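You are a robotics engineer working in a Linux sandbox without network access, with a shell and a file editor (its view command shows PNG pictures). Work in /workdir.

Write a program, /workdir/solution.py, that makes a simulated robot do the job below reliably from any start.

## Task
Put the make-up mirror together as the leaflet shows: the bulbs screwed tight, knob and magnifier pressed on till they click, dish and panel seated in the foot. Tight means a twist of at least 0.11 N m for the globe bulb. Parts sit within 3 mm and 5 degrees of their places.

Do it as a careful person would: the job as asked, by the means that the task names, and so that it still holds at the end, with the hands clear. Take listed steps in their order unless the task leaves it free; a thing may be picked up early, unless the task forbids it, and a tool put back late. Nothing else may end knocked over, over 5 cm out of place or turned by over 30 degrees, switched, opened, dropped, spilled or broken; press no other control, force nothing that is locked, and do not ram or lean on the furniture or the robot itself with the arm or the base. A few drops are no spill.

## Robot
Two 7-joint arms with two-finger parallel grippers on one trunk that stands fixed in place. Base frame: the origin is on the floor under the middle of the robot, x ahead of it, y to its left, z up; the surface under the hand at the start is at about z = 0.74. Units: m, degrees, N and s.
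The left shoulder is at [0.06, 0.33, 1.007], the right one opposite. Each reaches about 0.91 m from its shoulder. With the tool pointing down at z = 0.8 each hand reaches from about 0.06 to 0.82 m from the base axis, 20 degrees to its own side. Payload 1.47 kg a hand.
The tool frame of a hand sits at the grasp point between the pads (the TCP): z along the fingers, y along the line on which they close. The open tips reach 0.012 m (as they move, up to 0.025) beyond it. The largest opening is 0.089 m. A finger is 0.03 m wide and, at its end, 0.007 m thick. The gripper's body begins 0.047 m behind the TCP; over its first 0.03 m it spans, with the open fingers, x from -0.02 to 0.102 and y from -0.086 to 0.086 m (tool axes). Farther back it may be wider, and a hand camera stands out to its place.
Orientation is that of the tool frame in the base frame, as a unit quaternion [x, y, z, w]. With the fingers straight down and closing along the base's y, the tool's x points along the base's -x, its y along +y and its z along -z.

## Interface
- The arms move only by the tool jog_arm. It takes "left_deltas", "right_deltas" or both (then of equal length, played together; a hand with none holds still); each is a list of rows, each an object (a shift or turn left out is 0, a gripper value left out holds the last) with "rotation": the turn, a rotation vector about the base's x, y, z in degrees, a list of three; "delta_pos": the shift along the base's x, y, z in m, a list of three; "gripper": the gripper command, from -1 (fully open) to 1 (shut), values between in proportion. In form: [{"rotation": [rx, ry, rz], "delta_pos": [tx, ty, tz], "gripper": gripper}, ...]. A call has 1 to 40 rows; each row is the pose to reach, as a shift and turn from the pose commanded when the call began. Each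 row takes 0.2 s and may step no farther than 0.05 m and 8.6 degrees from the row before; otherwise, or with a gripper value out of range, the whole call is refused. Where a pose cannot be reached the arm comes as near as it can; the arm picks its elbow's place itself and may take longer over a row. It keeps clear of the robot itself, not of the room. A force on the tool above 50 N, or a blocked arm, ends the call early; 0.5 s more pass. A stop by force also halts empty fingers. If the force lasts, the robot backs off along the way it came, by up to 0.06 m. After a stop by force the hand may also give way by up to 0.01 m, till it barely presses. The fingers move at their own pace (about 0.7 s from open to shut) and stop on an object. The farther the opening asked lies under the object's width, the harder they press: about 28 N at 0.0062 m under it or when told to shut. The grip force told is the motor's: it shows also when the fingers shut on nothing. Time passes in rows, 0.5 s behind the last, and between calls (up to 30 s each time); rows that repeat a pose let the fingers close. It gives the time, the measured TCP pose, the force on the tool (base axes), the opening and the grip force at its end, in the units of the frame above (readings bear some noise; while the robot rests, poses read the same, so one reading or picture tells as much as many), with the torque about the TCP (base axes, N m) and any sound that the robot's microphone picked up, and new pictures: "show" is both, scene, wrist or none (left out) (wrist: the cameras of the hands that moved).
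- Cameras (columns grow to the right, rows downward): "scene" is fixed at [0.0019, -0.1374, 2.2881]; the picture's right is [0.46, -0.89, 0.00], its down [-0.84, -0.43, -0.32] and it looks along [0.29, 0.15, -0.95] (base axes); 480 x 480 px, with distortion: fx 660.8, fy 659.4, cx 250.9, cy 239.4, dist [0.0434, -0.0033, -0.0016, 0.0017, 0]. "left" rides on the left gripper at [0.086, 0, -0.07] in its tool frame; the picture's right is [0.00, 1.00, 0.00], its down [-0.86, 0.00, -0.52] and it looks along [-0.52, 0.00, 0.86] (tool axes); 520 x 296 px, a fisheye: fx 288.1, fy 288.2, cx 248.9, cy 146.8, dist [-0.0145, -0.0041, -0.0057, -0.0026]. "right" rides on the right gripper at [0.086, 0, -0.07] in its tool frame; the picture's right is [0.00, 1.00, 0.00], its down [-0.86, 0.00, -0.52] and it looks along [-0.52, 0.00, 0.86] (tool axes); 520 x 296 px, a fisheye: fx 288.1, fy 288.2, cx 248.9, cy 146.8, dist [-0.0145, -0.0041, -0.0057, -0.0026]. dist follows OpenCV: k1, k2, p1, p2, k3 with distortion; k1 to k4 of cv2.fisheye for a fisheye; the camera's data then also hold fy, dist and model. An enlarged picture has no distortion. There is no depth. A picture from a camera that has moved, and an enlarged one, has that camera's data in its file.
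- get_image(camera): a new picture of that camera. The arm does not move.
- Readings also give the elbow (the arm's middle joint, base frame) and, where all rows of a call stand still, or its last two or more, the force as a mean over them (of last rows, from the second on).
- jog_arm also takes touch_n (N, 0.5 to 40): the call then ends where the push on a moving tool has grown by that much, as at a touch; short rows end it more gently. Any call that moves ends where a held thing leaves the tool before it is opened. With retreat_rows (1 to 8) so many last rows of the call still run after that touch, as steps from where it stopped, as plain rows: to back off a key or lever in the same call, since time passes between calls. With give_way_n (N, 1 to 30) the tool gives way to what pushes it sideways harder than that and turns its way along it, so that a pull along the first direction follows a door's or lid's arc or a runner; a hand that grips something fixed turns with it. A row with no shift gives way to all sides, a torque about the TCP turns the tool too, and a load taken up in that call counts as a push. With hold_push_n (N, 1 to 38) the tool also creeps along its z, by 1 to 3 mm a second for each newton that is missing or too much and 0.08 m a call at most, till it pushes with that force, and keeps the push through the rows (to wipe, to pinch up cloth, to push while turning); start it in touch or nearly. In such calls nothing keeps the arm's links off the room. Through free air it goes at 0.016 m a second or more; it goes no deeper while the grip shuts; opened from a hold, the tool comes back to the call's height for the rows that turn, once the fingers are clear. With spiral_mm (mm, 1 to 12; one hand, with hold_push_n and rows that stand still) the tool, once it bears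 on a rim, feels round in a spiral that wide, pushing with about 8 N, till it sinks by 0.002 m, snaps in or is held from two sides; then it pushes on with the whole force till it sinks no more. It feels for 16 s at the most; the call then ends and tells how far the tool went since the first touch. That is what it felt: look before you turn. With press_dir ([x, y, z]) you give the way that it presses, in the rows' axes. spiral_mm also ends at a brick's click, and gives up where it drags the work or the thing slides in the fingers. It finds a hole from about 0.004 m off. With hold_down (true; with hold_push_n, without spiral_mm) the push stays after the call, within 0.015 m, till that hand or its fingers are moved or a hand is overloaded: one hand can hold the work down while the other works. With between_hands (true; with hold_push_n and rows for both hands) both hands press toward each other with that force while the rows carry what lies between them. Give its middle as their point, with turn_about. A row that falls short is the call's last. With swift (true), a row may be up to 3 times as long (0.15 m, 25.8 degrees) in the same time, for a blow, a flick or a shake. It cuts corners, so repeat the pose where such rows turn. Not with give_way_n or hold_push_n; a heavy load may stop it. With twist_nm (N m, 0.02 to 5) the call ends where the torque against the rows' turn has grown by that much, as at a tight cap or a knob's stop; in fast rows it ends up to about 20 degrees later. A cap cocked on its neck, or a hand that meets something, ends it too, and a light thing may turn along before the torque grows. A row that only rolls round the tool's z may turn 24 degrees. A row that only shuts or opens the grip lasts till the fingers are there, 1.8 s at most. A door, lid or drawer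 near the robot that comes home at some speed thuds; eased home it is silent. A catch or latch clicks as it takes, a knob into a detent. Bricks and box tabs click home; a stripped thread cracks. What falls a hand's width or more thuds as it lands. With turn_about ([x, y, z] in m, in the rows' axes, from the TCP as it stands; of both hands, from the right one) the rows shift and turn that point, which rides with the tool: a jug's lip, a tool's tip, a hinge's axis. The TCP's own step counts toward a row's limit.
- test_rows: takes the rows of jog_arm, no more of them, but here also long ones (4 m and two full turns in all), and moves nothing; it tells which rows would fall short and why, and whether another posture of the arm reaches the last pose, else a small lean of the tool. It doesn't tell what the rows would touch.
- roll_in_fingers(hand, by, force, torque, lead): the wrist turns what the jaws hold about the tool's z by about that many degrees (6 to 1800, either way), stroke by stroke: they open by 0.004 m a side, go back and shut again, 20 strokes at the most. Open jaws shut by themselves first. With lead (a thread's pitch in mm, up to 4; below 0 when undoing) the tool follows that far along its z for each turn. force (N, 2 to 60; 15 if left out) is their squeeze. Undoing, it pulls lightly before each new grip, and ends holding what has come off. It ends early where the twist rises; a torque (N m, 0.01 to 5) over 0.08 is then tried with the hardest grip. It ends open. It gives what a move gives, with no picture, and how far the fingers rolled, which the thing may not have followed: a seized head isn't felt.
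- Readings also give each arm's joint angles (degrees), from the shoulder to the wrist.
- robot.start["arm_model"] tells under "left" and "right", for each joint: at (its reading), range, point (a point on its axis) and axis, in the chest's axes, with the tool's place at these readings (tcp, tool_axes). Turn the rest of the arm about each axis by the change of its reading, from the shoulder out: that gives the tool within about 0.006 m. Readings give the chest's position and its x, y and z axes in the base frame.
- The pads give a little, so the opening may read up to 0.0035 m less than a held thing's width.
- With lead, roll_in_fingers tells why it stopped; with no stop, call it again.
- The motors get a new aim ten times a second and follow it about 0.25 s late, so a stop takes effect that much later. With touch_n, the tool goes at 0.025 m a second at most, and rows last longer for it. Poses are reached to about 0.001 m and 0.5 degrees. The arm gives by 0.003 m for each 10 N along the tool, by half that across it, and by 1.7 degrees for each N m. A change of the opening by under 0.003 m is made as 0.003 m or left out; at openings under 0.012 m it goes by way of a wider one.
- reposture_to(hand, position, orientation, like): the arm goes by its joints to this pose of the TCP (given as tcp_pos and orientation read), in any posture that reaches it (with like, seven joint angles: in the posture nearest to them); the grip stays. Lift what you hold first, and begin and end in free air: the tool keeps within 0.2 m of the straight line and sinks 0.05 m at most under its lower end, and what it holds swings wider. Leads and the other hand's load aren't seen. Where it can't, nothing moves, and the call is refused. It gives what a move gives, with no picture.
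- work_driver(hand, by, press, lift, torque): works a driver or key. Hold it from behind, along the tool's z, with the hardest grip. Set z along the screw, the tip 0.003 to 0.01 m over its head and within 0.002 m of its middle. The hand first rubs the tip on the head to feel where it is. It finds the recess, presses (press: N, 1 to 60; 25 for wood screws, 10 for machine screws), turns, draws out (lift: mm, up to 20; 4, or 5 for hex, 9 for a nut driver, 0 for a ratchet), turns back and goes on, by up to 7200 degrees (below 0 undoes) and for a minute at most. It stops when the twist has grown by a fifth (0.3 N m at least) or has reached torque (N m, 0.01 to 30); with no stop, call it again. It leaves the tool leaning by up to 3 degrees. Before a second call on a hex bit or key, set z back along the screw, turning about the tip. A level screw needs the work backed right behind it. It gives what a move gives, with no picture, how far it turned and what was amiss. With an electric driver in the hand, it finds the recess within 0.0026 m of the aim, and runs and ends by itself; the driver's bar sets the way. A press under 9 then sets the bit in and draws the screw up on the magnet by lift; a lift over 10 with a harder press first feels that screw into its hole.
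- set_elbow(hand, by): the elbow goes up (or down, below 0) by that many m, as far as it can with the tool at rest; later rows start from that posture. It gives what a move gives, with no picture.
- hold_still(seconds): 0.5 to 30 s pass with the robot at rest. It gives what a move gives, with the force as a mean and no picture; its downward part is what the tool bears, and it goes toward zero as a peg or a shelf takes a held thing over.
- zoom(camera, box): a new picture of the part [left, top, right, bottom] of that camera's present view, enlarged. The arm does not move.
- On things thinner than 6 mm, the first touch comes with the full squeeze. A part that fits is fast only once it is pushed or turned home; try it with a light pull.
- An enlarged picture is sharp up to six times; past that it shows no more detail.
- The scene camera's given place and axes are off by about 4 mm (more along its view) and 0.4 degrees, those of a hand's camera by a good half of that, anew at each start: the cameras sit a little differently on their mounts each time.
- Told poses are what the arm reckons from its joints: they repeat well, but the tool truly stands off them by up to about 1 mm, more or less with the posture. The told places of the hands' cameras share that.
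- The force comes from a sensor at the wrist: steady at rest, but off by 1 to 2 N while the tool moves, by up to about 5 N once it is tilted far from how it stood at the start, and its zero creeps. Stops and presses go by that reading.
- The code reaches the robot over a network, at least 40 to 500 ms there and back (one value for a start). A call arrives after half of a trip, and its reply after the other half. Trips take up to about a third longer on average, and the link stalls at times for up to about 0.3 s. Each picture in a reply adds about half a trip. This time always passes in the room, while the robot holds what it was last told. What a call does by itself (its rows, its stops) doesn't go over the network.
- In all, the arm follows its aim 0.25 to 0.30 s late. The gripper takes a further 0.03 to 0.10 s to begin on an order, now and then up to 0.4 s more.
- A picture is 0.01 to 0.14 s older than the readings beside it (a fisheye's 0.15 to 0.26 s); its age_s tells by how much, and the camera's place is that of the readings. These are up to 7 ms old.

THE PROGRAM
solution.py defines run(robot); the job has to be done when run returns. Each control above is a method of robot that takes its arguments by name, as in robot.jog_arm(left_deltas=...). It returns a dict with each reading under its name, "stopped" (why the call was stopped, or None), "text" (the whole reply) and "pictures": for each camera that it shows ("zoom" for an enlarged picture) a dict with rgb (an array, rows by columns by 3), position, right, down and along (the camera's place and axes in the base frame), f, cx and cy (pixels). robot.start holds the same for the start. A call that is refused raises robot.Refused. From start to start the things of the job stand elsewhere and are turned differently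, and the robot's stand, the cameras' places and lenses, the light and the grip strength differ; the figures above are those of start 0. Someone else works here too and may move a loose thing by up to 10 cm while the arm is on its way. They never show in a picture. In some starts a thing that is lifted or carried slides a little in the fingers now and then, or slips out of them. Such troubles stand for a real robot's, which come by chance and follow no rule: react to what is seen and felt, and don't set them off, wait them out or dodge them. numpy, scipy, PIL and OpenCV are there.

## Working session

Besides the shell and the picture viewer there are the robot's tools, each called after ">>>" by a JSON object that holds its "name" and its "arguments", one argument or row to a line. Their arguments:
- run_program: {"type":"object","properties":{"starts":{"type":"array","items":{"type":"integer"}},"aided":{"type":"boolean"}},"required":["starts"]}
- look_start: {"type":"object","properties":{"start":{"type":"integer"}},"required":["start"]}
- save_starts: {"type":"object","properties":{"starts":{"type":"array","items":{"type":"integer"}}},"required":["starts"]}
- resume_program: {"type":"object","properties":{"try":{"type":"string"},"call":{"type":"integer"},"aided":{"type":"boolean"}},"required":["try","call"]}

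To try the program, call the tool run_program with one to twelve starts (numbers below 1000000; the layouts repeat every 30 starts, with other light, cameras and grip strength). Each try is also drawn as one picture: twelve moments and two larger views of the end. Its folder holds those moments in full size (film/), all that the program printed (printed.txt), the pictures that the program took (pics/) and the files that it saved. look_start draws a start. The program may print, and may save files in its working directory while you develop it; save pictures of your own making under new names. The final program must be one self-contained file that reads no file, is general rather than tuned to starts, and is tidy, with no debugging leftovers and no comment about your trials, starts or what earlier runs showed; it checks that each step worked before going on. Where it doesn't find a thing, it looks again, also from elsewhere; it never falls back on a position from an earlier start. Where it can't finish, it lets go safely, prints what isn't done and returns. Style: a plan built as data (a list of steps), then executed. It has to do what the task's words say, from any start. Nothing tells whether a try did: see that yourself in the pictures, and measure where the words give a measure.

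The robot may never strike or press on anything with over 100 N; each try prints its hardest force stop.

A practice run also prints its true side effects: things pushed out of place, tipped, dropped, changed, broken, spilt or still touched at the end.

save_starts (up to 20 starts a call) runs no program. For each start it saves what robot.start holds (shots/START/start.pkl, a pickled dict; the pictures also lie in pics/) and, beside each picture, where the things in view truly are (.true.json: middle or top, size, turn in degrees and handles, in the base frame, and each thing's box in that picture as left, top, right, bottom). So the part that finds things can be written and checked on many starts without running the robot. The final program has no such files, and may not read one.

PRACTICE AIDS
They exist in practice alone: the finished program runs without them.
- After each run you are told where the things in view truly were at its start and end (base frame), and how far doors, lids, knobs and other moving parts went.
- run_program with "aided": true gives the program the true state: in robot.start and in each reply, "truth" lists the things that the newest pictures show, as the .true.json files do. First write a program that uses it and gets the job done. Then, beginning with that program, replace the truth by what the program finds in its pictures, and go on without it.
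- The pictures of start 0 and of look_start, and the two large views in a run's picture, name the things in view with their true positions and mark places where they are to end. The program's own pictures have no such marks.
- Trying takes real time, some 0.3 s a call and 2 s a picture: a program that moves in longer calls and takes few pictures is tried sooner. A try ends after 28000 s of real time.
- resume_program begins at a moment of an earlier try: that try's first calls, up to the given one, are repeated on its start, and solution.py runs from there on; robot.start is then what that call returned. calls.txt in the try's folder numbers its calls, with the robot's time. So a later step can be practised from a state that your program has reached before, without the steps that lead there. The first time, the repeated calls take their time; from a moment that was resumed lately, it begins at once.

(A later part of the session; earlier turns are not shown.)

```bash
cd /workdir/dev; cat src/80_steps.py src/90_plan.py
```

```text
# ------------------------------------------------------------------------------- the steps

FOOT_GRIP = 0.0645      # from the slot to the front face
ROUND_FOOT = lattice(both(0.12), both(0.06), [-0.02, 0.15])     # the frame for its pictures
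PANEL_HOLDS = {     # where along its edge and at what angle the panel is taken, and the cost
    (0.04, 0): 0.0, (-0.04, 0): 0.6, (0.04, 26): 3.0}
GLOBE_IN_HAND = np.array([0, 0, 0.015])
AT_MOUTH = 0.03         # how far a globe is from the panel where its thread begins
PITCH = 0.0025
TIGHT = 0.19            # N m; the task asks for 0.11


def bulb_grip(panel, socket, roll=0.0, turned=0.0):
    """The hand on the axis of a bulb in its socket; at no roll the camera is on top."""
    globe = panel(socket + (AT_MOUTH - PITCH * turned / 360) * Z)
    return Pose(globe, turn(-panel.z, roll) @ axes(-panel.z, Z)) @ Pose(-GLOBE_IN_HAND)


def top_grip(panel, tilt):
    """The left hand's way down to the upright panel's top, leaning to its own side by tilt."""
    grip = panel @ Pose([0, 0.108, -0.009], turn(Z, tilt) @ axes(-Y, -X))
    return [grip.shifted(-0.06 * grip.z), grip]


def effort(job, panel, solids):
    """How hard the arms have it among these solids with the upright panel at this pose."""
    _, _, q = job.left.rate([(0, top_grip(panel, 5))], 0.045, solids)
    if q is None:
        return np.inf
    total, solids = 0.0, solids + job.left.solids(q)
    for socket, (span, turned) in product(SOCKETS[[3, 0, 2]], ((90, 0), (45, 1080))):
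        ways = [[bulb_grip(panel, socket, last - by, turned) for by in (span, span / 2, 0)]
                for last in (-15, 0, 20)]
        if total < np.inf:
            total += job.right.rate([(0, [way[0].shifted(0.04 * panel.z), *way]) for way in ways],
                                    0.04, solids)[0]
    return total


def find_work_place(job):
    """A free place where the mirror faces the robot and the right hand reaches every socket."""
    room, hand = job.room, hand_balls(0.04)
    nearest = max(0.42, room.tray.pose.p[0] - 0.055)
    places = [flat([x, y, TABLE + FOOT.height], yaw) for x, y, yaw in product(
        np.arange(nearest, 0.67, 0.015), np.arange(-0.1, 0.26, 0.008), (-90, -80, -70, -60))]
    gone = [room.foot, room.panel, room.knob, room.dish]
    gone += [bulb for bulb in room.bulbs if room.stands(bulb.pose)]
    staying, rated = room.bodies(gone, 0.002), []
    for place, free in zip(places, room.clearances(room.foot, places)):
        panel = place @ IN_SLOT
        if free > 0.01 and distance(place(RECESS)[:2], job.right.chain.points[0, :2]) < 0.695:
            lowest = [min(gap(carried(bulb_grip(panel, socket, roll), hand), staying, 0.02)
                          for roll in (-90, -60, -30, 0)) for socket in SOCKETS[[0, 3]]]
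            behind = gap(carried(place, FOOT.balls()), room.leaflet.solids(), 0.04)
            holder = gap(carried(panel.inv(), balls_at(room.holes())), PANEL.body, 0.1)
            rated.append((100 * max(0.0, 0.025 - free) + 150 * (0.04 - sum(lowest))
                          + 70 * (0.04 - behind) + 80 * (0.1 - holder) + 4 * abs(place.p[0] - 0.5)
                          + 0.01 * (azimuth_of(place.x) + 90), place))
    best, tried = (np.inf, None), []
    for cost, place in sorted(rated, key=lambda option: option[0]):
        if (len(tried) < 40 or best[1] is None) and not any(
                is_near(place, other, 0.02, 15) for other in tried):
            tried.append(place)
            if cost < best[0]:
                cost += effort(job, place @ IN_SLOT, room.fixtures() + staying) / 4
            best = min(best, (cost, place), key=lambda option: option[0])
    if best[1] is None:
        raise Trouble("there is no free place to build the mirror")
    return best[1]


def foot_paths(job):
    """Ways for the foot to its work place, as low as clears all else, each with its cost."""
    start, goal = job.room.foot.pose, job.work_place
    least = start.turn_to(goal)[2]
    for height, by in product((0.014, 0.03, 0.067), (least, least - 360 * np.sign(least))):
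        shares = np.linspace(0, 1, 4 + int(abs(by) / 12))
        path = [flat([*(start.p + share * (goal.p - start.p))[:2], goal.p[2] + height],
                     azimuth_of(start.x) + share * by) for share in shares]
        if job.room.clearances(job.room.foot, path).min() > 0.007:
            yield 30 * height + abs(by) / 90, path + [goal]


def set_foot_down(arm, place):
    foot = arm.held
    place = flat([*place.p[:2], TABLE + FOOT.height], azimuth_of(place.x))
    arm.line(place.shifted(0.006 * Z) @ foot.local.inv(), step=0.006)
    arm.touch(-0.011 * Z, 8, step=0.001)
    arm.way_out = arm.pose.shifted(0.08 * Z)
    arm.release(by=0.006)
    foot.put(place)
    arm.withdraw()


def grip_foot(job):
    """Takes the foot by one finger in its slot, with a free hand that can carry it all the way."""
    foot = job.room.foot
    job.work_place = find_work_place(job)
    in_foot = [Pose([0, -0.02475, fingertip(FOOT_GRIP) - 0.009], axes(-Z, side * X))
               for side in (1, -1)]
    options = [(cost, way_in(foot.pose @ grip) + [pose @ grip for pose in path])
               for (cost, path), grip in product(foot_paths(job), in_foot)]
    for arm in (job.left, job.right):
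        if not arm.held:
            arm.other.park()
            with suppress(NoRoom):
                grip = corrected(job, arm, foot, arm.go(options, FOOT_GRIP + 0.006, [foot])[2])
                reach(arm, grip.shifted(0.02 * Z), foot)
                return close_on(arm, foot, 0.02 * Z, corrected(job, arm, foot, grip), FOOT_GRIP)
    raise NoRoom("no hand can carry the foot")


def place_foot(job):
    """Stands the foot where the mirror is built."""
    foot = job.room.foot
    if not foot.carrier:
        grip_foot(job)
    arm = foot.carrier
    paths = [[pose @ foot.local.inv() for pose in path]
             for _, path in sorted(foot_paths(job), key=lambda option: option[0])]
    poses = next(filter(arm.can_follow, paths), None)
    if poses is None:
        set_foot_down(arm, foot.pose)
        raise Trouble("there is no clear way for the foot")
    arm.way_out = None
    arm.line(poses[0], step=0.006)
    arm.play([(a.toward(b, share), None) for a, b in zip(poses, poses[1:-1])
              for share in np.linspace(0, 1, 4 + int(distance(a.p, b.p) / 0.02))[1:]])
    set_foot_down(arm, job.work_place)
    job.look(arm, foot)
    if not is_near(foot.pose, job.work_place, 0.008, 5):
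        raise Trouble("the foot is not at its work place")
    job.foot_placed = True
    if arm is job.left:
        arm.park()


def put_on_foot(job, name, seat, lead, rest):
    """Lowers the knob onto its shaft or the dish into its recess."""
    arm, foot, thing = job.right, job.room.foot, getattr(job.room, name)
    if thing.carrier is not foot:
        if arm.held is not thing:
            fetch(job, thing, flat_grips)
        job.check_hand(arm)
        grips = [foot.pose @ seat @ spun(by) @ thing.local.inv()
                 for by in range(0, 360, thing.kind.period or 30)]
        _, grip = arm.go([(0, [grip.shifted(0.035 * Z), grip]) for grip in grips])
        goal = corrected(job, arm, foot, grip) @ thing.local
        job.check_hand(arm)
        thing.snaps = arm.snaps
        if insert(arm, goal, -Z, lead, 4) > rest + 0.003:
            raise Trouble(f"the {name} does not go into its place")
        arm.release(foot)
        thing.put(goal.shifted(rest * Z), foot)
        arm.withdraw()
    else:
        arm.aim_camera(thing.pose.p, [(0, thing.pose.p + 0.2 * heading(azimuth, 70))
                                      for azimuth in (180, 225, 270)])
    job.look(arm, foot)
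    job.confirm(arm, thing)


def press_home(job, name):
    """Presses on a part with the shut fingertips, harder and harder, till it clicks."""
    arm, thing = job.right, getattr(job.room, name)
    face = thing.pose
    if arm.snaps == thing.snaps:
        tips = [Pose(face((fingertip(0) + 0.004) * Z), face.R @ axes(-Z, heading(azimuth)))
                for azimuth in range(0, 360, 30)]
        _, near = arm.go([(0, [pose.shifted(0.025 * face.z), pose]) for pose in tips], 0, [thing])
        if job.steadied:
            bear_down(job, 35)
        arm.settle_at(near)
        if not arm.touch(-0.014 * face.z, 3, step=0.001):
            raise Trouble(f"the {name} is not under the fingers")
        for force in (18, 25, 31, 35, 38):
            if arm.snaps == thing.snaps:
                arm.push(force)
        arm.withdraw()
    if arm.snaps == thing.snaps:
        raise Trouble(f"the {name} does not click")
    thing.home = True


def hook(panel, hold, tilt=0, slant=0, opening=0.018):
    """The left hand at the panel's left edge, slanting down, with that edge raised by tilt."""
    along, swing = hold
    raised = Pose([0.07, along, -0.018], turn(Y, tilt))
    edge = raised @ Pose([-0.18 - 0.015 * heading(swing)[1], 0, 0], turn(Z, swing))
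    slanted = Pose(R=axes(heading(0, tilt - slant), Y))
    return panel @ edge @ slanted @ Pose([0, opening / 2, 0.035 - fingertip(opening)])


def raising(lying, hold):
    """The poses and openings with which a finger under the panel's edge raises that edge."""
    return [(hook(lying, hold, tilt, slant, opening), opening) for tilt, slant, opening in (
        (0, 35, 0.054), (3, 33, 0.054), (6, 27, 0.054), (9, 21, 0.054), (13, 15, 0.054),
        (13, 15, 0.044), (13, 15, 0.034), (13, 15, 0.024), (13, 15, 0.018))]


def way_up(lying, hold):
    """The hand's way under the lying panel, and on with it till it is upright."""
    steps = [pose for pose, _ in raising(lying, hold)]
    under = steps[0].shifted(-0.001 * Z)
    lifted = hook(lying, hold).shifted(0.24 * Z - max(0.0, lying.p[0] - 0.4) * X)
    return [under.shifted(0.07 * Z - 0.07 * under.z), under.shifted(-0.05 * under.z), under,
            steps[4], steps[-1].shifted(0.06 * Z),
            *[lifted.turned(lying.x, by, lifted.p) for by in (0, 45, 90)]]


def best_hold(job):
    """The hold on the panel's edge with which the left arm lifts and seats it most easily."""
    arm, room = job.left, job.room

    def cost(hold):
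        lifting, seating = way_up(room.panel.pose, hold), [hook(room.foot.pose @ IN_SLOT, hold)]
        return (arm.rate([(0, lifting)], 0.054, arm.obstacles([room.panel, room.foam]))[0]
                + arm.rate([(PANEL_HOLDS[hold], seating)], 0.018, arm.obstacles([room.panel]))[0])

    return min(PANEL_HOLDS, key=cost)


def lift_panel(job):
    """Raises the panel's edge with one finger, grips that edge and stands the panel up."""
    arm, panel = job.left, job.room.panel
    job.right.park()
    arm.aim_camera(panel.pose.p, [(0, panel.pose.p + 0.3 * heading(180, 75))])
    job.look(arm, panel)
    hold = job.panel_hold = best_hold(job)
    arm.go([(0, way_up(panel.pose, hold))], 0.054, [panel, job.room.foam])
    job.measure(arm, panel, [arm.view()], [0.004, 0.004, 0, 0, 0, 2])
    _, near, under, _, low, lifted, _, upright = way_up(panel.pose, hold)
    arm.line(near)
    if arm.touch(under.p - arm.pose.p, 5) and distance(under.p, arm.pose.p) > 0.005:
        raise Trouble("the finger does not get under the panel")
    for pose, opening in raising(panel.pose, hold)[1:]:
        arm.line(pose, step=0.004, swing=3, opening=opening)
    arm.grip(0.018)
    panel.lay = panel.pose
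    arm.take_over(panel)
    panel.local, arm.way_out = hook(Pose(), hold).inv(), None
    arm.line(low, step=0.005, swing=3)
    arm.line(lifted, step=0.02, swing=3)
    arm.line(upright, swing=6)


def lay_panel_back(job):
    arm, panel = job.left, job.room.panel
    hover, near, _, _, low, lifted, _, _ = way_up(panel.lay, job.panel_hold)
    arm.go([(0, [lifted, low])])
    arm.line(low, step=0.015)
    for pose, opening in raising(panel.lay, job.panel_hold)[::-1]:
        arm.line(pose, step=0.004, swing=3, opening=opening)
    arm.held, arm.way_out = None, hover
    panel.put(panel.lay)
    arm.line(near, step=0.01)
    arm.withdraw()


def watch(job, target, azimuths):
    """A picture of the mirror by the right camera, from the front and a little above."""
    foot = job.room.foot.pose
    job.right.aim_camera(target, [(0.3 * i + abs(rise - 32) / 15 + abs(far - 0.3) * 20,
                                   target + far * heading(azimuth_of(-foot.y) + azimuth, rise))
                                  for (i, azimuth), rise, far
                                  in product(enumerate(azimuths), (32, 45), (0.3, 0.25))])
    return job.right.view(foot(ROUND_FOOT))


def seat_panel(job):
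    arm, panel, foot = job.left, job.room.panel, job.room.foot
    if arm.held is not panel:
        lift_panel(job)
    if not arm.holds():
        raise Trouble("the panel has left the fingers")
    grip = foot.pose @ IN_SLOT @ panel.local.inv()
    arm.go([(0, [grip.shifted(0.05 * Z), grip])], skip=[foot])
    views = [watch(job, foot.pose(0.05 * Z), azimuths) for azimuths in ((10, 20, 30), (55, 45, 65))]
    job.measure(job.right, foot, views, [0.004, 0.004, 0.001, 0, 0, 2])
    views = [job.align(job.right, foot, view) for view in views]
    job.measure(job.right, panel, views, [0.01, 0.01, 0.004, 3, 3, 5], arm.slips(4))
    arm.settle_at((foot.pose @ IN_SLOT @ panel.local.inv()).shifted(0.034 * Z), step=0.01, swing=3)
    view = job.align(job.right, foot, job.right.view(foot.pose(ROUND_FOOT)))
    job.measure(job.right, panel, [view], [0.002, 0.002, 0, 0, 0, 1])
    if insert(arm, foot.pose @ IN_SLOT, -Z, 0.027, 6) > 0.003:
        raise Trouble("the panel does not go into its slot")
    arm.way_out = arm.pose.shifted(-0.06 * arm.pose.z)
    arm.release(by=0.02)
    arm.withdraw()
    panel.put(foot.pose @ IN_SLOT)
    foot.put(foot.pose, panel)


def steady(job):
    """The left hand takes the mirror by its top and presses it lightly into the foot."""
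    arm, panel = job.left, job.room.panel
    if not job.steadied:
        options = [(tilt / 3, top_grip(panel.pose, tilt)) for tilt in (0, 8, 16)]
        _, grip = arm.go(options, 0.045, [panel])
        if arm.touch(grip.p - arm.pose.p, 5):
            raise Trouble("the fingers met something on their way to the panel's top")
        job.unloaded = arm.force
        arm.grip(0.018)
        job.steadied = True
    bear_down(job, 6)
    views = [watch(job, panel.pose(-0.03 * Y), around) for around in ((50, 40, 60), (10, 20, 30))]
    job.measure(job.right, panel, views, [0.003, 0.002, 0.003, 2, 2, 1],
                [panel.pose.shifted(-by * panel.pose.z) for by in (0.007, 0.014, 0.021)])


def bear_down(job, force):
    """The left hand presses the mirror straight down with that force."""
    job.left.bear(job.unloaded + force * Z, 2.5)


def start_bulb(job, socket):
    """Brings the bulb in hand to a socket and turns it till a light pull shows that it holds."""
    arm, panel = job.right, job.room.panel
    bulb = arm.held
    job.check_hand(arm)
    as_held = Pose(GLOBE_IN_HAND) @ bulb.local.inv()

    def options():
        for roll in range(0, 360, 15):
            grips = [bulb_grip(panel.pose, socket, roll + more) @ as_held for more in (0, 45, 90)]
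            yield 1 - grips[1].x[2], [grips[0].shifted(0.025 * panel.pose.z), *grips]

    _, grip, _, _ = arm.go(options())
    mouth = panel.pose.inv() @ grip @ bulb.local
    job.measure(arm, panel, [arm.view(panel.pose(socket + lattice(both(0.05), both(0.05), [0])))],
                [0.003, 0.003, 0.0005, 0, 0, 0])
    job.check_hand(arm)
    inward, free = -panel.pose.z, arm.force
    for _ in range(2):
        if insert(arm, panel.pose @ mouth, inward, 0.004, 2.5) > 0.003:
            raise Trouble("the bulb does not go into its socket")
        arm.bear(free - 3 * inward)
        arm.line(arm.aim.turned(inward, 90, bulb.pose.p).shifted(0.0006 * inward), swing=6)
        if is_caught(arm, inward, free):
            arm.bear(free)
            arm.release(panel, by=0.007)
            bulb.turned, arm.way_out = 90.0, arm.pose.shifted(-0.05 * inward)
            return bulb
        arm.line(arm.aim.turned(inward, -90, bulb.pose.p), swing=6)
    raise Trouble("the bulb's thread does not take")


def is_caught(arm, inward, free):
    """Pulls lightly at what the hand holds, and tells whether that stays where it is."""
    begin = arm.pose.p
    for by in (0.003, 0.002, 0.002, 0.002):
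        arm.shift(-by * inward, step=0.001)
        if (arm.force - free) @ inward > 2.5:
            return True
        if (begin - arm.pose.p) @ inward > 0.004:
            break
    return False


def free_rolls(job, bulb, socket):
    """The rolls, in steps of five degrees, at which the hand is clear all the way in."""
    hand, solids = hand_balls(0.04), job.right.obstacles([bulb])
    return {roll for roll in range(0, 360, 5) if all(
        gap(carried(bulb_grip(job.room.panel.pose, socket, roll, turned), hand), solids) > 0.003
        for turned in (0, 1080))}


def stroke_range(job, socket, free):
    """The hand's roll at this socket, and the rolls between which it can turn from there."""
    arm, panel = job.right, job.room.panel.pose
    now = bulb_grip(panel, socket).turn_to(arm.pose) @ -panel.z
    ends = [5 * round(now / 5)] * 2
    for i, way in enumerate((-5, 5)):
        while (ends[i] + way) % 360 in free and abs(
                np.degrees(arm.q[6]) + ends[i] + way - now) < 170:
            ends[i] += way
    low = np.clip(now - 90, ends[0], max(ends[0], ends[1] - 175))
    return now, low, min(ends[1], low + 175)


def tighten(job, bulb, socket):
    """Screws a started bulb in, stroke by stroke, till the twist shows that it is tight."""
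    arm, panel = job.right, job.room.panel.pose
    inward = -panel.z

    def grip(roll):
        return bulb_grip(panel, socket, roll, min(bulb.turned, 1080))

    free = free_rolls(job, bulb, socket)
    roll, low, high = stroke_range(job, socket, free)
    if distance(arm.pose.p, grip(0).p) > 0.015 or high - low < 60:
        arm.withdraw()
        arm.go([(300 / span, [grip(first).shifted(-0.04 * inward),
                              *map(grip, np.linspace(first, first + span, 4))])
                for first, span in product(range(-180, 180, 10), (40, 60, 80, 120))
                if free >= {by % 360 for by in range(first, first + span + 1, 5)}], 0.04, [bulb])
        roll, low, high = stroke_range(job, socket, free)
    if high - low < 30:
        raise NoRoom("the hand has no room to turn the bulb")
    arm.way_out = grip(roll).shifted(-0.05 * inward)
    while bulb.turned < 1600:
        arm.line(grip(roll))
        arm.play([(arm.aim.turned(arm.aim.z, by, arm.aim.p), None)
                  for by in np.linspace(0, low - roll, 2 + int(abs(low - roll) / 20))[1:]])
        arm.grip(WIDTHS[BULB])
        slack, begin = arm.torque @ inward, arm.q[6]
        slow = bulb.turned + high - low > 750
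        goal = bulb_grip(panel, socket, high - 10, min(bulb.turned + high - low, 1080))
        reply = arm.line(goal, swing=3 if slow else 8, twist_nm=0.08 if slow else 0.15)
        for _ in range(5 * bool(reply["stopped"])):
            if slack - arm.torque @ inward < TIGHT:
                arm.line(arm.aim.turned(inward, 2, arm.aim.p))
        twist, by = slack - arm.torque @ inward, np.degrees(arm.q[6] - begin)
        bulb.turned, roll = bulb.turned + by, low + by
        arm.open(0.04)
        arm.way_out = grip(roll).shifted(-0.05 * inward)
        if twist >= TIGHT:
            arm.withdraw()
            if bulb.turned < 700:
                raise Trouble("the bulb jams before it is home")
            bulb.put(bulb_grip(panel, socket, 0, 1080) @ Pose(GLOBE_IN_HAND), job.room.panel)
            bulb.home = True
            return
    raise Trouble("the bulb does not get tight")


def take_bulb(job):
    """Gets a bulb into the right hand along its axis; a lying one by way of the holder."""
    arm, room = job.right, job.room
    for _ in range(4):
        bulb = arm.held or min((bulb for bulb in room.bulbs if not bulb.carrier),
                               key=lambda bulb: (not room.stands(bulb.pose), -bulb.pose.p[1]))
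        if not arm.held and angle_between(bulb.pose.z, -Z) < 10:
            fetch(job, bulb, upright_grips)
        if arm.held and angle_between(bulb.local.z, Z) < 18:
            return
        stand_up(job, bulb)
    raise Trouble("no bulb can be gripped along its axis")


def fit_bulb(job, number):
    if number not in job.in_socket:
        take_bulb(job)
        job.in_socket[number] = start_bulb(job, SOCKETS[number])
    tighten(job, job.in_socket[number], SOCKETS[number])


def put_on_peg(job):
    arm, panel, thing = job.right, job.room.panel, job.room.magnifier
    if arm.held is not thing:
        fetch(job, thing, flat_grips)
    job.check_hand(arm)
    grips = [panel.pose @ ON_PEG @ spun(by) @ thing.local.inv() for by in range(0, 360, 5)]
    before = 0.045 * panel.pose.z
    _, grip = arm.go([(1 - grip.x[2], [grip.shifted(before), grip]) for grip in grips])
    seat = panel.pose.inv() @ grip @ thing.local
    job.measure(arm, panel, [arm.view()], [0.003, 0.003, 0.0005, 0, 0, 0])
    job.check_hand(arm)
    bear_down(job, 22)
    thing.snaps = arm.snaps
    if insert(arm, panel.pose @ seat, -panel.pose.z, 0.007, 4) > 0.0045:
        raise Trouble("the magnifier does not go onto its peg")
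    arm.push(15)
    arm.release(panel, by=0.007)
    arm.withdraw()


def clear_hands(job):
    job.right.withdraw()
    job.right.park()
    if job.steadied:
        bear_down(job, 3)
        job.left.release(by=0.025)
        job.left.way_out, job.steadied = job.left.pose @ Pose(-0.06 * Z), False
    job.left.withdraw()
    job.left.park()


# ------------------------------------------------------------------------------- the plan

@dataclass
class Step:
    name: str
    action: callable
    arguments: tuple = ()


PLAN = [
    Step("find the parts", search),
    Step("stand the foot facing the robot", place_foot),
    Step("put the knob on its shaft", put_on_foot, ("knob", ON_SHAFT, 0.008, 0.002)),
    Step("press the knob till it clicks", press_home, ("knob",)),
    Step("seat the dish", put_on_foot, ("dish", IN_RECESS, 0.007, 0.0)),
    Step("seat the panel", seat_panel),
    Step("steady the mirror", steady),
    *[Step(f"screw in bulb {i + 1}", fit_bulb, (socket,))
      for i, socket in enumerate((2, 5, 1, 4, 0, 3))],
    Step("put the magnifier on its peg", put_on_peg),
    Step("press the magnifier till it clicks", press_home, ("magnifier",)),
    Step("take the hands away", clear_hands)]
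ATTEMPTS = 10


def free_hands(job):
    """Notes what has left the fingers, and brings the hands back into free air."""
    job.right.rest()
    for arm in (job.right, job.left)[:2 - job.steadied]:
        if arm.held and not arm.holds():
            arm.held.lose()
            arm.held = None
        if not arm.held and arm.holds():
            arm.release()
        arm.withdraw()


def put_down(job):
    for arm in (job.right, job.left):
        if arm.held is job.room.foot:
            set_foot_down(arm, arm.held.pose)
        elif arm.held is job.room.panel:
            lay_panel_back(job)
        elif arm.held in job.room.bulbs:
            stand_up(job, arm.held)
        elif arm.held:
            lay_down(job)


def recover(job):
    """After a trouble: frees the hands and looks for what is missing or may have moved."""
    free_hands(job)
    search(job)
    foot = job.room.foot
    if job.steadied:
        if not job.right.held:
            steady(job)
    elif job.foot_placed and foot.carrier is not job.room.panel:
        if foot.carrier or not is_near(foot.pose, job.work_place, 0.02, 8):
            place_foot(job)


def attempt(job, step):
    """Does a step; after a trouble it tries again, and then prefers other ways."""
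    arms = job.left, job.right
    for arm in arms:
        arm.failed = []
    for trial in range(ATTEMPTS):
        try:
            if trial:
                recover(job)
            step.action(job, *step.arguments)
            return True
        except Trouble as trouble:
            print(f"{step.name}: {trouble}")
            for arm in arms:
                arm.failed += [arm.chosen] * bool(arm.chosen)
                arm.chosen = None
    return False


def give_up(job):
    """Puts down whatever the hands hold, with a second try at that, and takes them away."""
    for action in (free_hands, put_down, free_hands, put_down, clear_hands):
        with suppress(Trouble):
            action(job)


def run(robot):
    job = Job(robot)
    for number, step in enumerate(PLAN):
        if not attempt(job, step):
            give_up(job)
            print("Not done: " + "; ".join(step.name for step in PLAN[number:-1]))
            return
    print("The mirror is put together.")
```

```bash
cd /workdir/dev; cat src/50_room.py src/60_looking.py
```

```text
# ------------------------------------------------------------------------------- the room

ON_SHAFT = Pose(SHAFT + 0.018 * Z)                      # seats in the foot's frame
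IN_RECESS = Pose(RECESS + 0.017 * Z)
IN_SLOT = Pose([0, 0.005, 0.121], axes(-Y, X))
ON_PEG = Pose(PEG + 0.014 * Z)                          # in the panel's frame
THREAD_DOWN = axes(-Z, X)
STANDING = 0.0225                                       # of a globe's middle above the holder


class Thing:
    """A thing in the room. Where a hand or another thing carries it, it goes along with that."""

    def __init__(self, kind):
        self.kind, self.name = kind, kind.name
        self.carrier = self.local = None
        self.lost = True
        self.home = False       # whether it is fast in its place on the mirror
        self.turned = 0.0       # how far a bulb has been screwed in
        self.lay = None         # its pose when it was picked up
        self.snaps = 0          # how many catches had been heard before it was put on

    @property
    def pose(self):
        return self.local if self.carrier is None else self.carrier.pose @ self.local

    def put(self, pose, carrier=None):
        self.local = pose if carrier is None else carrier.pose.inv() @ pose
        self.carrier, self.lost = carrier, False

    def lose(self):
        self.put(self.pose)
        self.lost = True

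    def solids(self, grown=0.0):
        return [] if self.lost else [solid.moved(self.pose, grown) for solid in self.kind.body]

    def corners(self, margin=0.012):
        """The corners of a box round it, for framing a picture."""
        points = self.pose(self.kind.balls()[:, :3])
        margin += 0.015 * (self.kind is BULB)
        return lattice(*zip(points.min(axis=0) - margin, points.max(axis=0) + margin))


class Room:
    """What is known of the table and the things on it, and how to find them in pictures."""

    def __init__(self):
        kinds = TRAY, PANEL, FOOT, LEAFLET, KNOB, DISH, MAGNIFIER, *[BULB] * 6
        self.things = [Thing(kind) for kind in kinds]
        self.tray, self.panel, self.foot, self.leaflet = self.things[:4]
        self.knob, self.dish, self.magnifier, *self.bulbs = self.things[4:]
        self.foam = Thing(FOAM)
        self.wall = -0.5        # the y of the wall on the right

    def missing(self):
        return [thing for thing in self.things if thing.lost]

    def bodies(self, skip=(), grown=0.0):
        return [solid for thing in (*self.things, self.foam) if thing not in skip
                for solid in thing.solids(grown)]

    def fixtures(self):
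        """The table and the walls, with allowance for what is not found yet."""
        back = 0.75 if self.tray.lost else self.tray.pose.p[0] + 0.36
        top = TABLE + 0.058 * any(thing.local is None for thing in self.things)
        fixed = [block((0.2, 1.5), (-1, 1.2), (0, top)), block((back, 2), (-1, 1.2), (0, 2)),
                 block((-0.5, 1.5), (-1.5, self.wall), (0, 2))]
        if self.leaflet.lost:
            fixed.append(block((back - 0.16, 2), (-0.25, 0.45), (0, 1.01)))
        return fixed

    def solids(self, skip=()):
        """All that an arm has to keep clear of."""
        return self.fixtures() + self.bodies(skip)

    def clearances(self, thing, poses, skip=()):
        """How near the thing would come to any other at each of these poses."""
        skip = [thing, *skip, *[other for other in self.things if other.carrier is thing]]
        solids, own = self.bodies(skip), thing.kind.balls()
        points = np.vstack([carried(other.pose, other.kind.balls()) for other in self.things
                            if other not in skip and not other.lost])
        return np.array([min(gap(carried(pose, own), solids),
                             gap(carried(pose.inv(), points), thing.kind.body)) for pose in poses])

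    def floor_at(self, point):
        """The height of what a small thing would lie on there."""
        column = lattice([point[0]], [point[1]], np.arange(TABLE + 0.0475, TABLE, -0.001))
        solids = self.tray.solids()[:2] + self.foam.solids() + self.foot.solids()[:1]
        return max([z + 0.0005 for solid in solids for z in column[solid.distance(column) < 0, 2]],
                   default=TABLE)

    def loose(self):
        """The small parts that lie about."""
        return [thing for thing in self.things if thing.kind.small
                and not (thing.lost or thing.carrier or self.stands(thing.pose))]

    def neighbours(self, thing):
        """The small parts that lie near a thing, the nearest first."""
        near = {other: distance(other.pose.p, thing.pose.p) for other in self.loose()}
        return [other for other in sorted(near, key=near.get) if 0 < near[other] < 0.1]

    def holes(self):
        """Where the middles of the globes are when bulbs stand in the holder."""
        return self.tray.pose(HOLES + STANDING * Z)

    def stands(self, bulb):
        """Whether a bulb with this pose stands in the holder."""
        return np.linalg.norm(self.holes() - bulb.p, axis=1).min() < 0.007

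    def set_down(self, kind, pose, view):
        """Slides a guess along the line of sight till it rests on what is under it."""
        ray = pose.p - view.camera.p

        def at(height):
            return pose.shifted(ray * (height - pose.p[2]) / ray[2])

        if kind is GLOBE and self.stands(at(self.holes()[0, 2])):
            return at(self.holes()[0, 2])
        return at((self.floor_at(pose.p) if kind.small else TABLE) + kind.height)

    def identify(self, thing, view, around, span, screens, expected=False):
        """The pose of a thing that lies within span of a place in the view, or None. Where it
        is expected, the hand may hide more of it and shade its colours."""
        kind = GLOBE if thing.kind is BULB else thing.kind
        facing, turns = {LEAFLET: (-90, 40), TRAY: (0, 30)}.get(kind, (0, 180))
        guesses, good = kind.scan(view, flat(around, facing), span, turns, 4, screens), []
        if kind is LEAFLET:     # only its sides tell where along its lower edge it stands
            guesses = [guess @ Pose(by * X) for guess in guesses[:2]
                       for by in np.arange(-0.096, 0.1, 0.008)]
        if expected:
            guesses.append(flat(thing.pose.p, azimuth_of(thing.pose.x)))
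        slack = [0.005, 0.005, 0, 0, 0, 5 if kind.period else 0]
        shown = 0.3 if expected else 0.7 if kind is LEAFLET else 0.55
        for guess in guesses:
            found = fit(kind, self.set_down(kind, guess, view), [view], slack, 0.003, screens)
            colours = kind.colour_match(view, found.pose, screens)
            colours += expected * 5 * max(0.0, found.match - kind.least[0])
            if (found.seen > shown and colours > kind.least[1]
                    and found.match > kind.least[0] * (0.85 if expected else 1)):
                good.append(found)
        if not good:
            return None
        pose = max(good, key=lambda found: found.evidence).pose
        return Pose(pose.p, THREAD_DOWN) if kind is GLOBE else pose

    def find_globe(self, view, around, screens):
        """The pose of a globe near a place in an enlarged view, or None. Its size tells whether
        it rests on its side or is higher up, as when the bulb stands on its tip."""
        plane = Pose(around, axes(view.camera.p - around, X))
        guesses = [guess @ Pose(by) for guess in GLOBE.scan(view, plane, 0.024, 0, 2, screens)
                   for by in spots([-0.004, 0, 0.004], [-0.004, 0, 0.004])]
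        found = max((fit(GLOBE, guess, [view], [0.005, 0.005, 0.012, 0, 0, 0], 0.003, screens)
                     for guess in (plane, *guesses)), key=lambda found: found.evidence)
        resting = self.set_down(GLOBE, found.pose, view).p
        raised = found.pose.p[2] - resting[2]
        if (found.seen < 0.3 or found.match < (0.5 if raised < 0.005 else 0.72)
                or not -0.006 < raised < 0.024
                or GLOBE.colour_match(view, found.pose, screens) + 5 * found.match < 3.4):
            return None
        if raised < 0.005:
            found = fit(GLOBE, Pose(resting), [view], [0.005, 0.005, 0, 0, 0, 0], 0.002, screens)
        return Pose(found.pose.p, THREAD_DOWN)

    def orient(self, globe, before, views, screens):
        """The pose of the loose bulb with this globe, or None if it is no bulb at all; before is
        its orientation when it was last seen."""
        slack = [0.003, 0.003, 0.008 if len(views) > 1 else 0, 0, 0, 0]
        middle = fit(GLOBE, Pose(globe.p), views, slack, 0.003, screens).pose.p
        guesses = [Pose(middle, before)]
        for rise in (80, 50, 25, 0, -19, -50, -85):
            around = [Pose(middle, axes(heading(azimuth, rise), heading(azimuth + 90)))
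                      for azimuth in range(0, 360, 12)]
            around.sort(key=lambda pose: -sum(BULB.colour_match(view, pose) for view in views))
            guesses += around[:5]
        lowest, slack = self.floor_at(middle) - 0.004, [0.002, 0.002, 0.002, 8, 8, 0]
        found = max((fit(BULB, guess, views, slack, 0.002, screens) for guess in guesses
                     if guess(BULB_TIP)[2] > lowest), key=lambda found: found.evidence)
        return Pose(middle, found.pose.R) if found.match > 0.55 else None

    def find_wall(self, view):
        """The table ends at the wall on the right: sees how far its wood goes."""
        xs, ys = self.tray.pose.p[0] + np.linspace(-0.1, 0.1, 21), np.arange(-0.44, -0.7, -0.005)
        grid = lattice(xs, ys, [TABLE])
        wood = COLOURS["wood"](*view.colours(grid.reshape(len(xs), len(ys), 3), 0.003))
        wood = (wood * view.shows(grid).reshape(wood.shape)).mean(axis=0) > 0.4
        self.wall = min(self.wall, ys[np.argmin(wood)] + 0.012)


# -------------------------------------------------------------------------------- looking

VIEWPOINTS = [      # the hand, where its camera goes and what it looks at
    ("left", (0.33, 0.36), (0.44, 0.36)), ("right", (0.33, -0.2), (0.45, -0.2)),
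    ("left", (0.38, 0.24), (0.64, 0.14)), ("right", (0.48, -0.2), (0.58, -0.22)),
    ("right", (0.36, 0.04), (0.48, 0.08)), ("right", (0.25, -0.26), (0.3, -0.3)),
    ("left", (0.45, 0.4), (0.58, 0.36)), ("right", (0.5, -0.05), (0.7, 0.0)),
    ("right", (0.45, -0.3), (0.62, -0.38)), ("right", (0.27, 0.0), (0.3, 0.08))]
EYE_LEVEL = 1.16


class Job:
    """The two arms, the room and how far the work has come."""

    def __init__(self, robot):
        self.room = Room()
        self.left, self.right = (Arm(robot, side, self.room) for side in ("left", "right"))
        self.left.other, self.right.other = self.right, self.left
        self.work_place = None      # where the foot is to stand
        self.foot_placed = False    # whether it has been stood there
        self.panel_hold = None      # how the left hand has taken the panel
        self.steadied = False       # whether the left hand holds the mirror by its top
        self.unloaded = None        # the force that this hand read before it took hold
        self.in_socket = {}         # the bulb that each socket has taken
        reach = np.vstack([self.right.chain.link_balls(self.right.q),
                           carried(self.right.pose, self.right.balls())])
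        self.room.wall = min(self.room.wall, (reach[:, 1] - reach[:, 3]).min() - 0.012)

    def screens(self, arm, thing):
        """What may stand between this arm's camera and the thing."""
        carried_along = [other for other in self.room.things if other.carrier is thing]
        low = [self.room.foam, self.room.tray]
        return (self.room.bodies([thing, *low, *carried_along], 0.002) + arm.other.solids()
                + [solid for other in carried_along for solid in other.solids(0.001)])

    def look(self, arm, thing, earlier=()):
        """Finds a lying thing again in an enlarged picture of where it should be."""
        room, before = self.room, thing.pose
        view, screens = arm.view(thing.corners()), self.screens(arm, thing)
        if thing.kind is not BULB:
            pose = room.identify(thing, view, before.p, 0.012, screens, expected=True)
        else:
            pose = room.find_globe(view, before.p, screens)
            if pose and not room.stands(pose):
                pose = room.orient(pose, before.R, [*earlier, view], screens)
        if not pose:
            thing.lose()
            raise Trouble(f"the {thing.name} is not where it was")
        turns = np.arange(0, 360, thing.kind.period or 360)
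        thing.put(min((pose @ spun(by) for by in turns),
                      key=lambda option: angle_between(option.x, before.x)))
        return view

    def sight(self, arm, thing, views, slack, drifts=()):
        """The best fit of a thing that is held or mounted: where it is thought to be, unless a
        wider search, also from places to which it may have drifted, matches clearly better."""
        screens = self.screens(arm, thing)
        close = fit(thing.kind, thing.pose, views, slack, 0.001, screens)
        wide = max((fit(thing.kind, guess, views, slack, max(slack[:3]), screens)
                    for guess in (thing.pose, *drifts)), key=lambda found: found.evidence)
        return wide if wide.match > close.match + 0.04 else close

    def measure(self, arm, thing, views, slack, drifts=()):
        """Corrects the pose of a thing that is held or mounted, from pictures."""
        found = self.sight(arm, thing, views, slack, drifts)
        if found.match < 0.5:
            if thing in (self.room.foot, self.room.tray):
                thing.lose()
            raise Trouble(f"the {thing.name} is not seen clearly")
        thing.put(found.pose, thing.carrier)

    def align(self, arm, thing, view):
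        """Shifts a view's camera till the thing shows where it is thought to be, so that whatever
        is measured in this view is right against that thing."""
        found = self.sight(arm, thing, [view], [0.003, 0.003, 0.003, 0.3, 0.3, 1])
        if found.match < 0.5:
            raise Trouble(f"the {thing.name} is not seen clearly")
        view.camera = thing.pose @ found.pose.inv() @ view.camera
        return view

    def confirm(self, arm, thing):
        """Makes sure that a part sits where it has been put."""
        found = self.sight(arm, thing, [arm.view(thing.corners())], [0.003, 0.003, 0.001, 1, 1, 2])
        if found.match < 0.45 or distance(found.pose.p, thing.pose.p) > 0.004:
            thing.lose()
            raise Trouble(f"the {thing.name} does not sit in its place")

    def check_hand(self, arm):
        """Makes sure that the hand still holds its thing, and sees how that sits in it."""
        thing = arm.held
        if not arm.holds():
            raise Trouble(f"the {thing.name} has left the fingers")
        slack = [0.003, 0.003, 0.003, 4, 4, 2 * bool(thing.kind.period)]
        self.measure(arm, thing, [arm.view(thing.corners())], slack, arm.slips(6))


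def survey(job, arm, place, target):
    """Looks down on the target from about that place, and notes the missing things there."""
    room = job.room
    if abs(place[1] - arm.other.pose.p[1]) < 0.36 and not (job.steadied or arm.other.held):
        arm.other.park()
    offsets = (0, 0), (-0.08, 0), (0, -0.1), (0, 0.1), (-0.1, -0.15)
    try:
        arm.aim_camera(np.array([*target, TABLE]),
                       [(30 * np.hypot(*by), np.array([*np.add(place, by), EYE_LEVEL]))
                        for by in offsets])
    except NoRoom:
        return
    if arm.wood is None:
        arm.calibrate()
        arm.wood = arm.view().wood
    view, tray = arm.view(), room.tray
    if arm is job.right and not tray.lost:
        tray.put(room.identify(tray, view, tray.pose.p, 0.1, job.screens(arm, tray)) or tray.pose)
    take_stock(job, arm, view, target)
    if arm is job.right and not tray.lost:
        room.find_wall(view)


def search(job):
    """Looks from one place after another till nothing is missing, first where it was last."""
    room = job.room
    last = [("left" if thing is room.panel else "right", *(thing.pose.p[:2] - [[0.1, 0], [0, 0]]))
            for thing in room.missing() if thing.local]
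    for side, place, target in last + VIEWPOINTS:
        arm = getattr(job, side)
        if room.missing() and not (arm is job.left and (job.steadied or arm.held)):
            survey(job, arm, place, target)
    names = [thing.name for thing in room.missing()]
    if names:
        for thing in room.loose():      # one of them may have been taken for another
            thing.lose()
        raise Trouble("not found: " + ", ".join(names))


def look_over(job, thing):
    """Looks at a lying part from aside, and at what lies round it, since bulbs roll."""
    arm, middle = job.right, thing.pose.p
    across = azimuth_of(thing.pose.z) + 90 if thing.kind is BULB else 180
    arm.aim_camera(middle, [(abs(off) / 40 + (rise - 55) / 15 * (thing.kind is BULB),
                             middle + 0.24 * heading(across + side + off, rise))
                            for side, off, rise in product((0, 180), (0, 35, -35), (55, 75))],
                   range(0, 360, 45))
    whole = arm.view()
    for other in job.room.neighbours(thing):
        if whole.shows(other.corners(0)).mean() > 0.7:
            with suppress(Trouble):
                job.look(arm, other)
    take_stock(job, arm, whole, middle[:2])
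    if job.room.missing():
        raise Trouble(f"the {job.room.missing()[0].name} is not where it was")
    return job.look(arm, thing)


def take_stock(job, arm, view, target):
    """Finds as many of the missing things as show in a picture; small ones may also have come
    to lie on the foot or on the panel's rest."""
    room, absent = job.room, set()
    for thing in room.missing():
        kind, screens = thing.kind, job.screens(arm, thing)
        if kind in absent or kind.small and (room.tray.lost or arm is job.left):
            continue
        areas = [([*target, TABLE + kind.height + 0.012 * (kind is BULB)],
                  (0.42, 0.3) if kind is LEAFLET else (0.25, 0.32))]
        if kind.small and thing.local:
            areas += [([*base.pose.p[:2], room.floor_at(base.pose.p) + kind.height], 0.1)
                      for base in (room.foot, room.foam) if not base.lost]
        poses = (room.identify(thing, view, *area, screens) for area in areas)
        pose = next(filter(None, poses), None)
        if pose:
            thing.put(pose)
            if kind.small and not (kind is BULB and room.stands(pose)):
                with suppress(Trouble):
                    job.look(arm, thing)
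        if thing.lost:
            absent.add(kind)
    if room.foam.lost and not room.panel.lost:
        room.foam.put(room.panel.pose)
```

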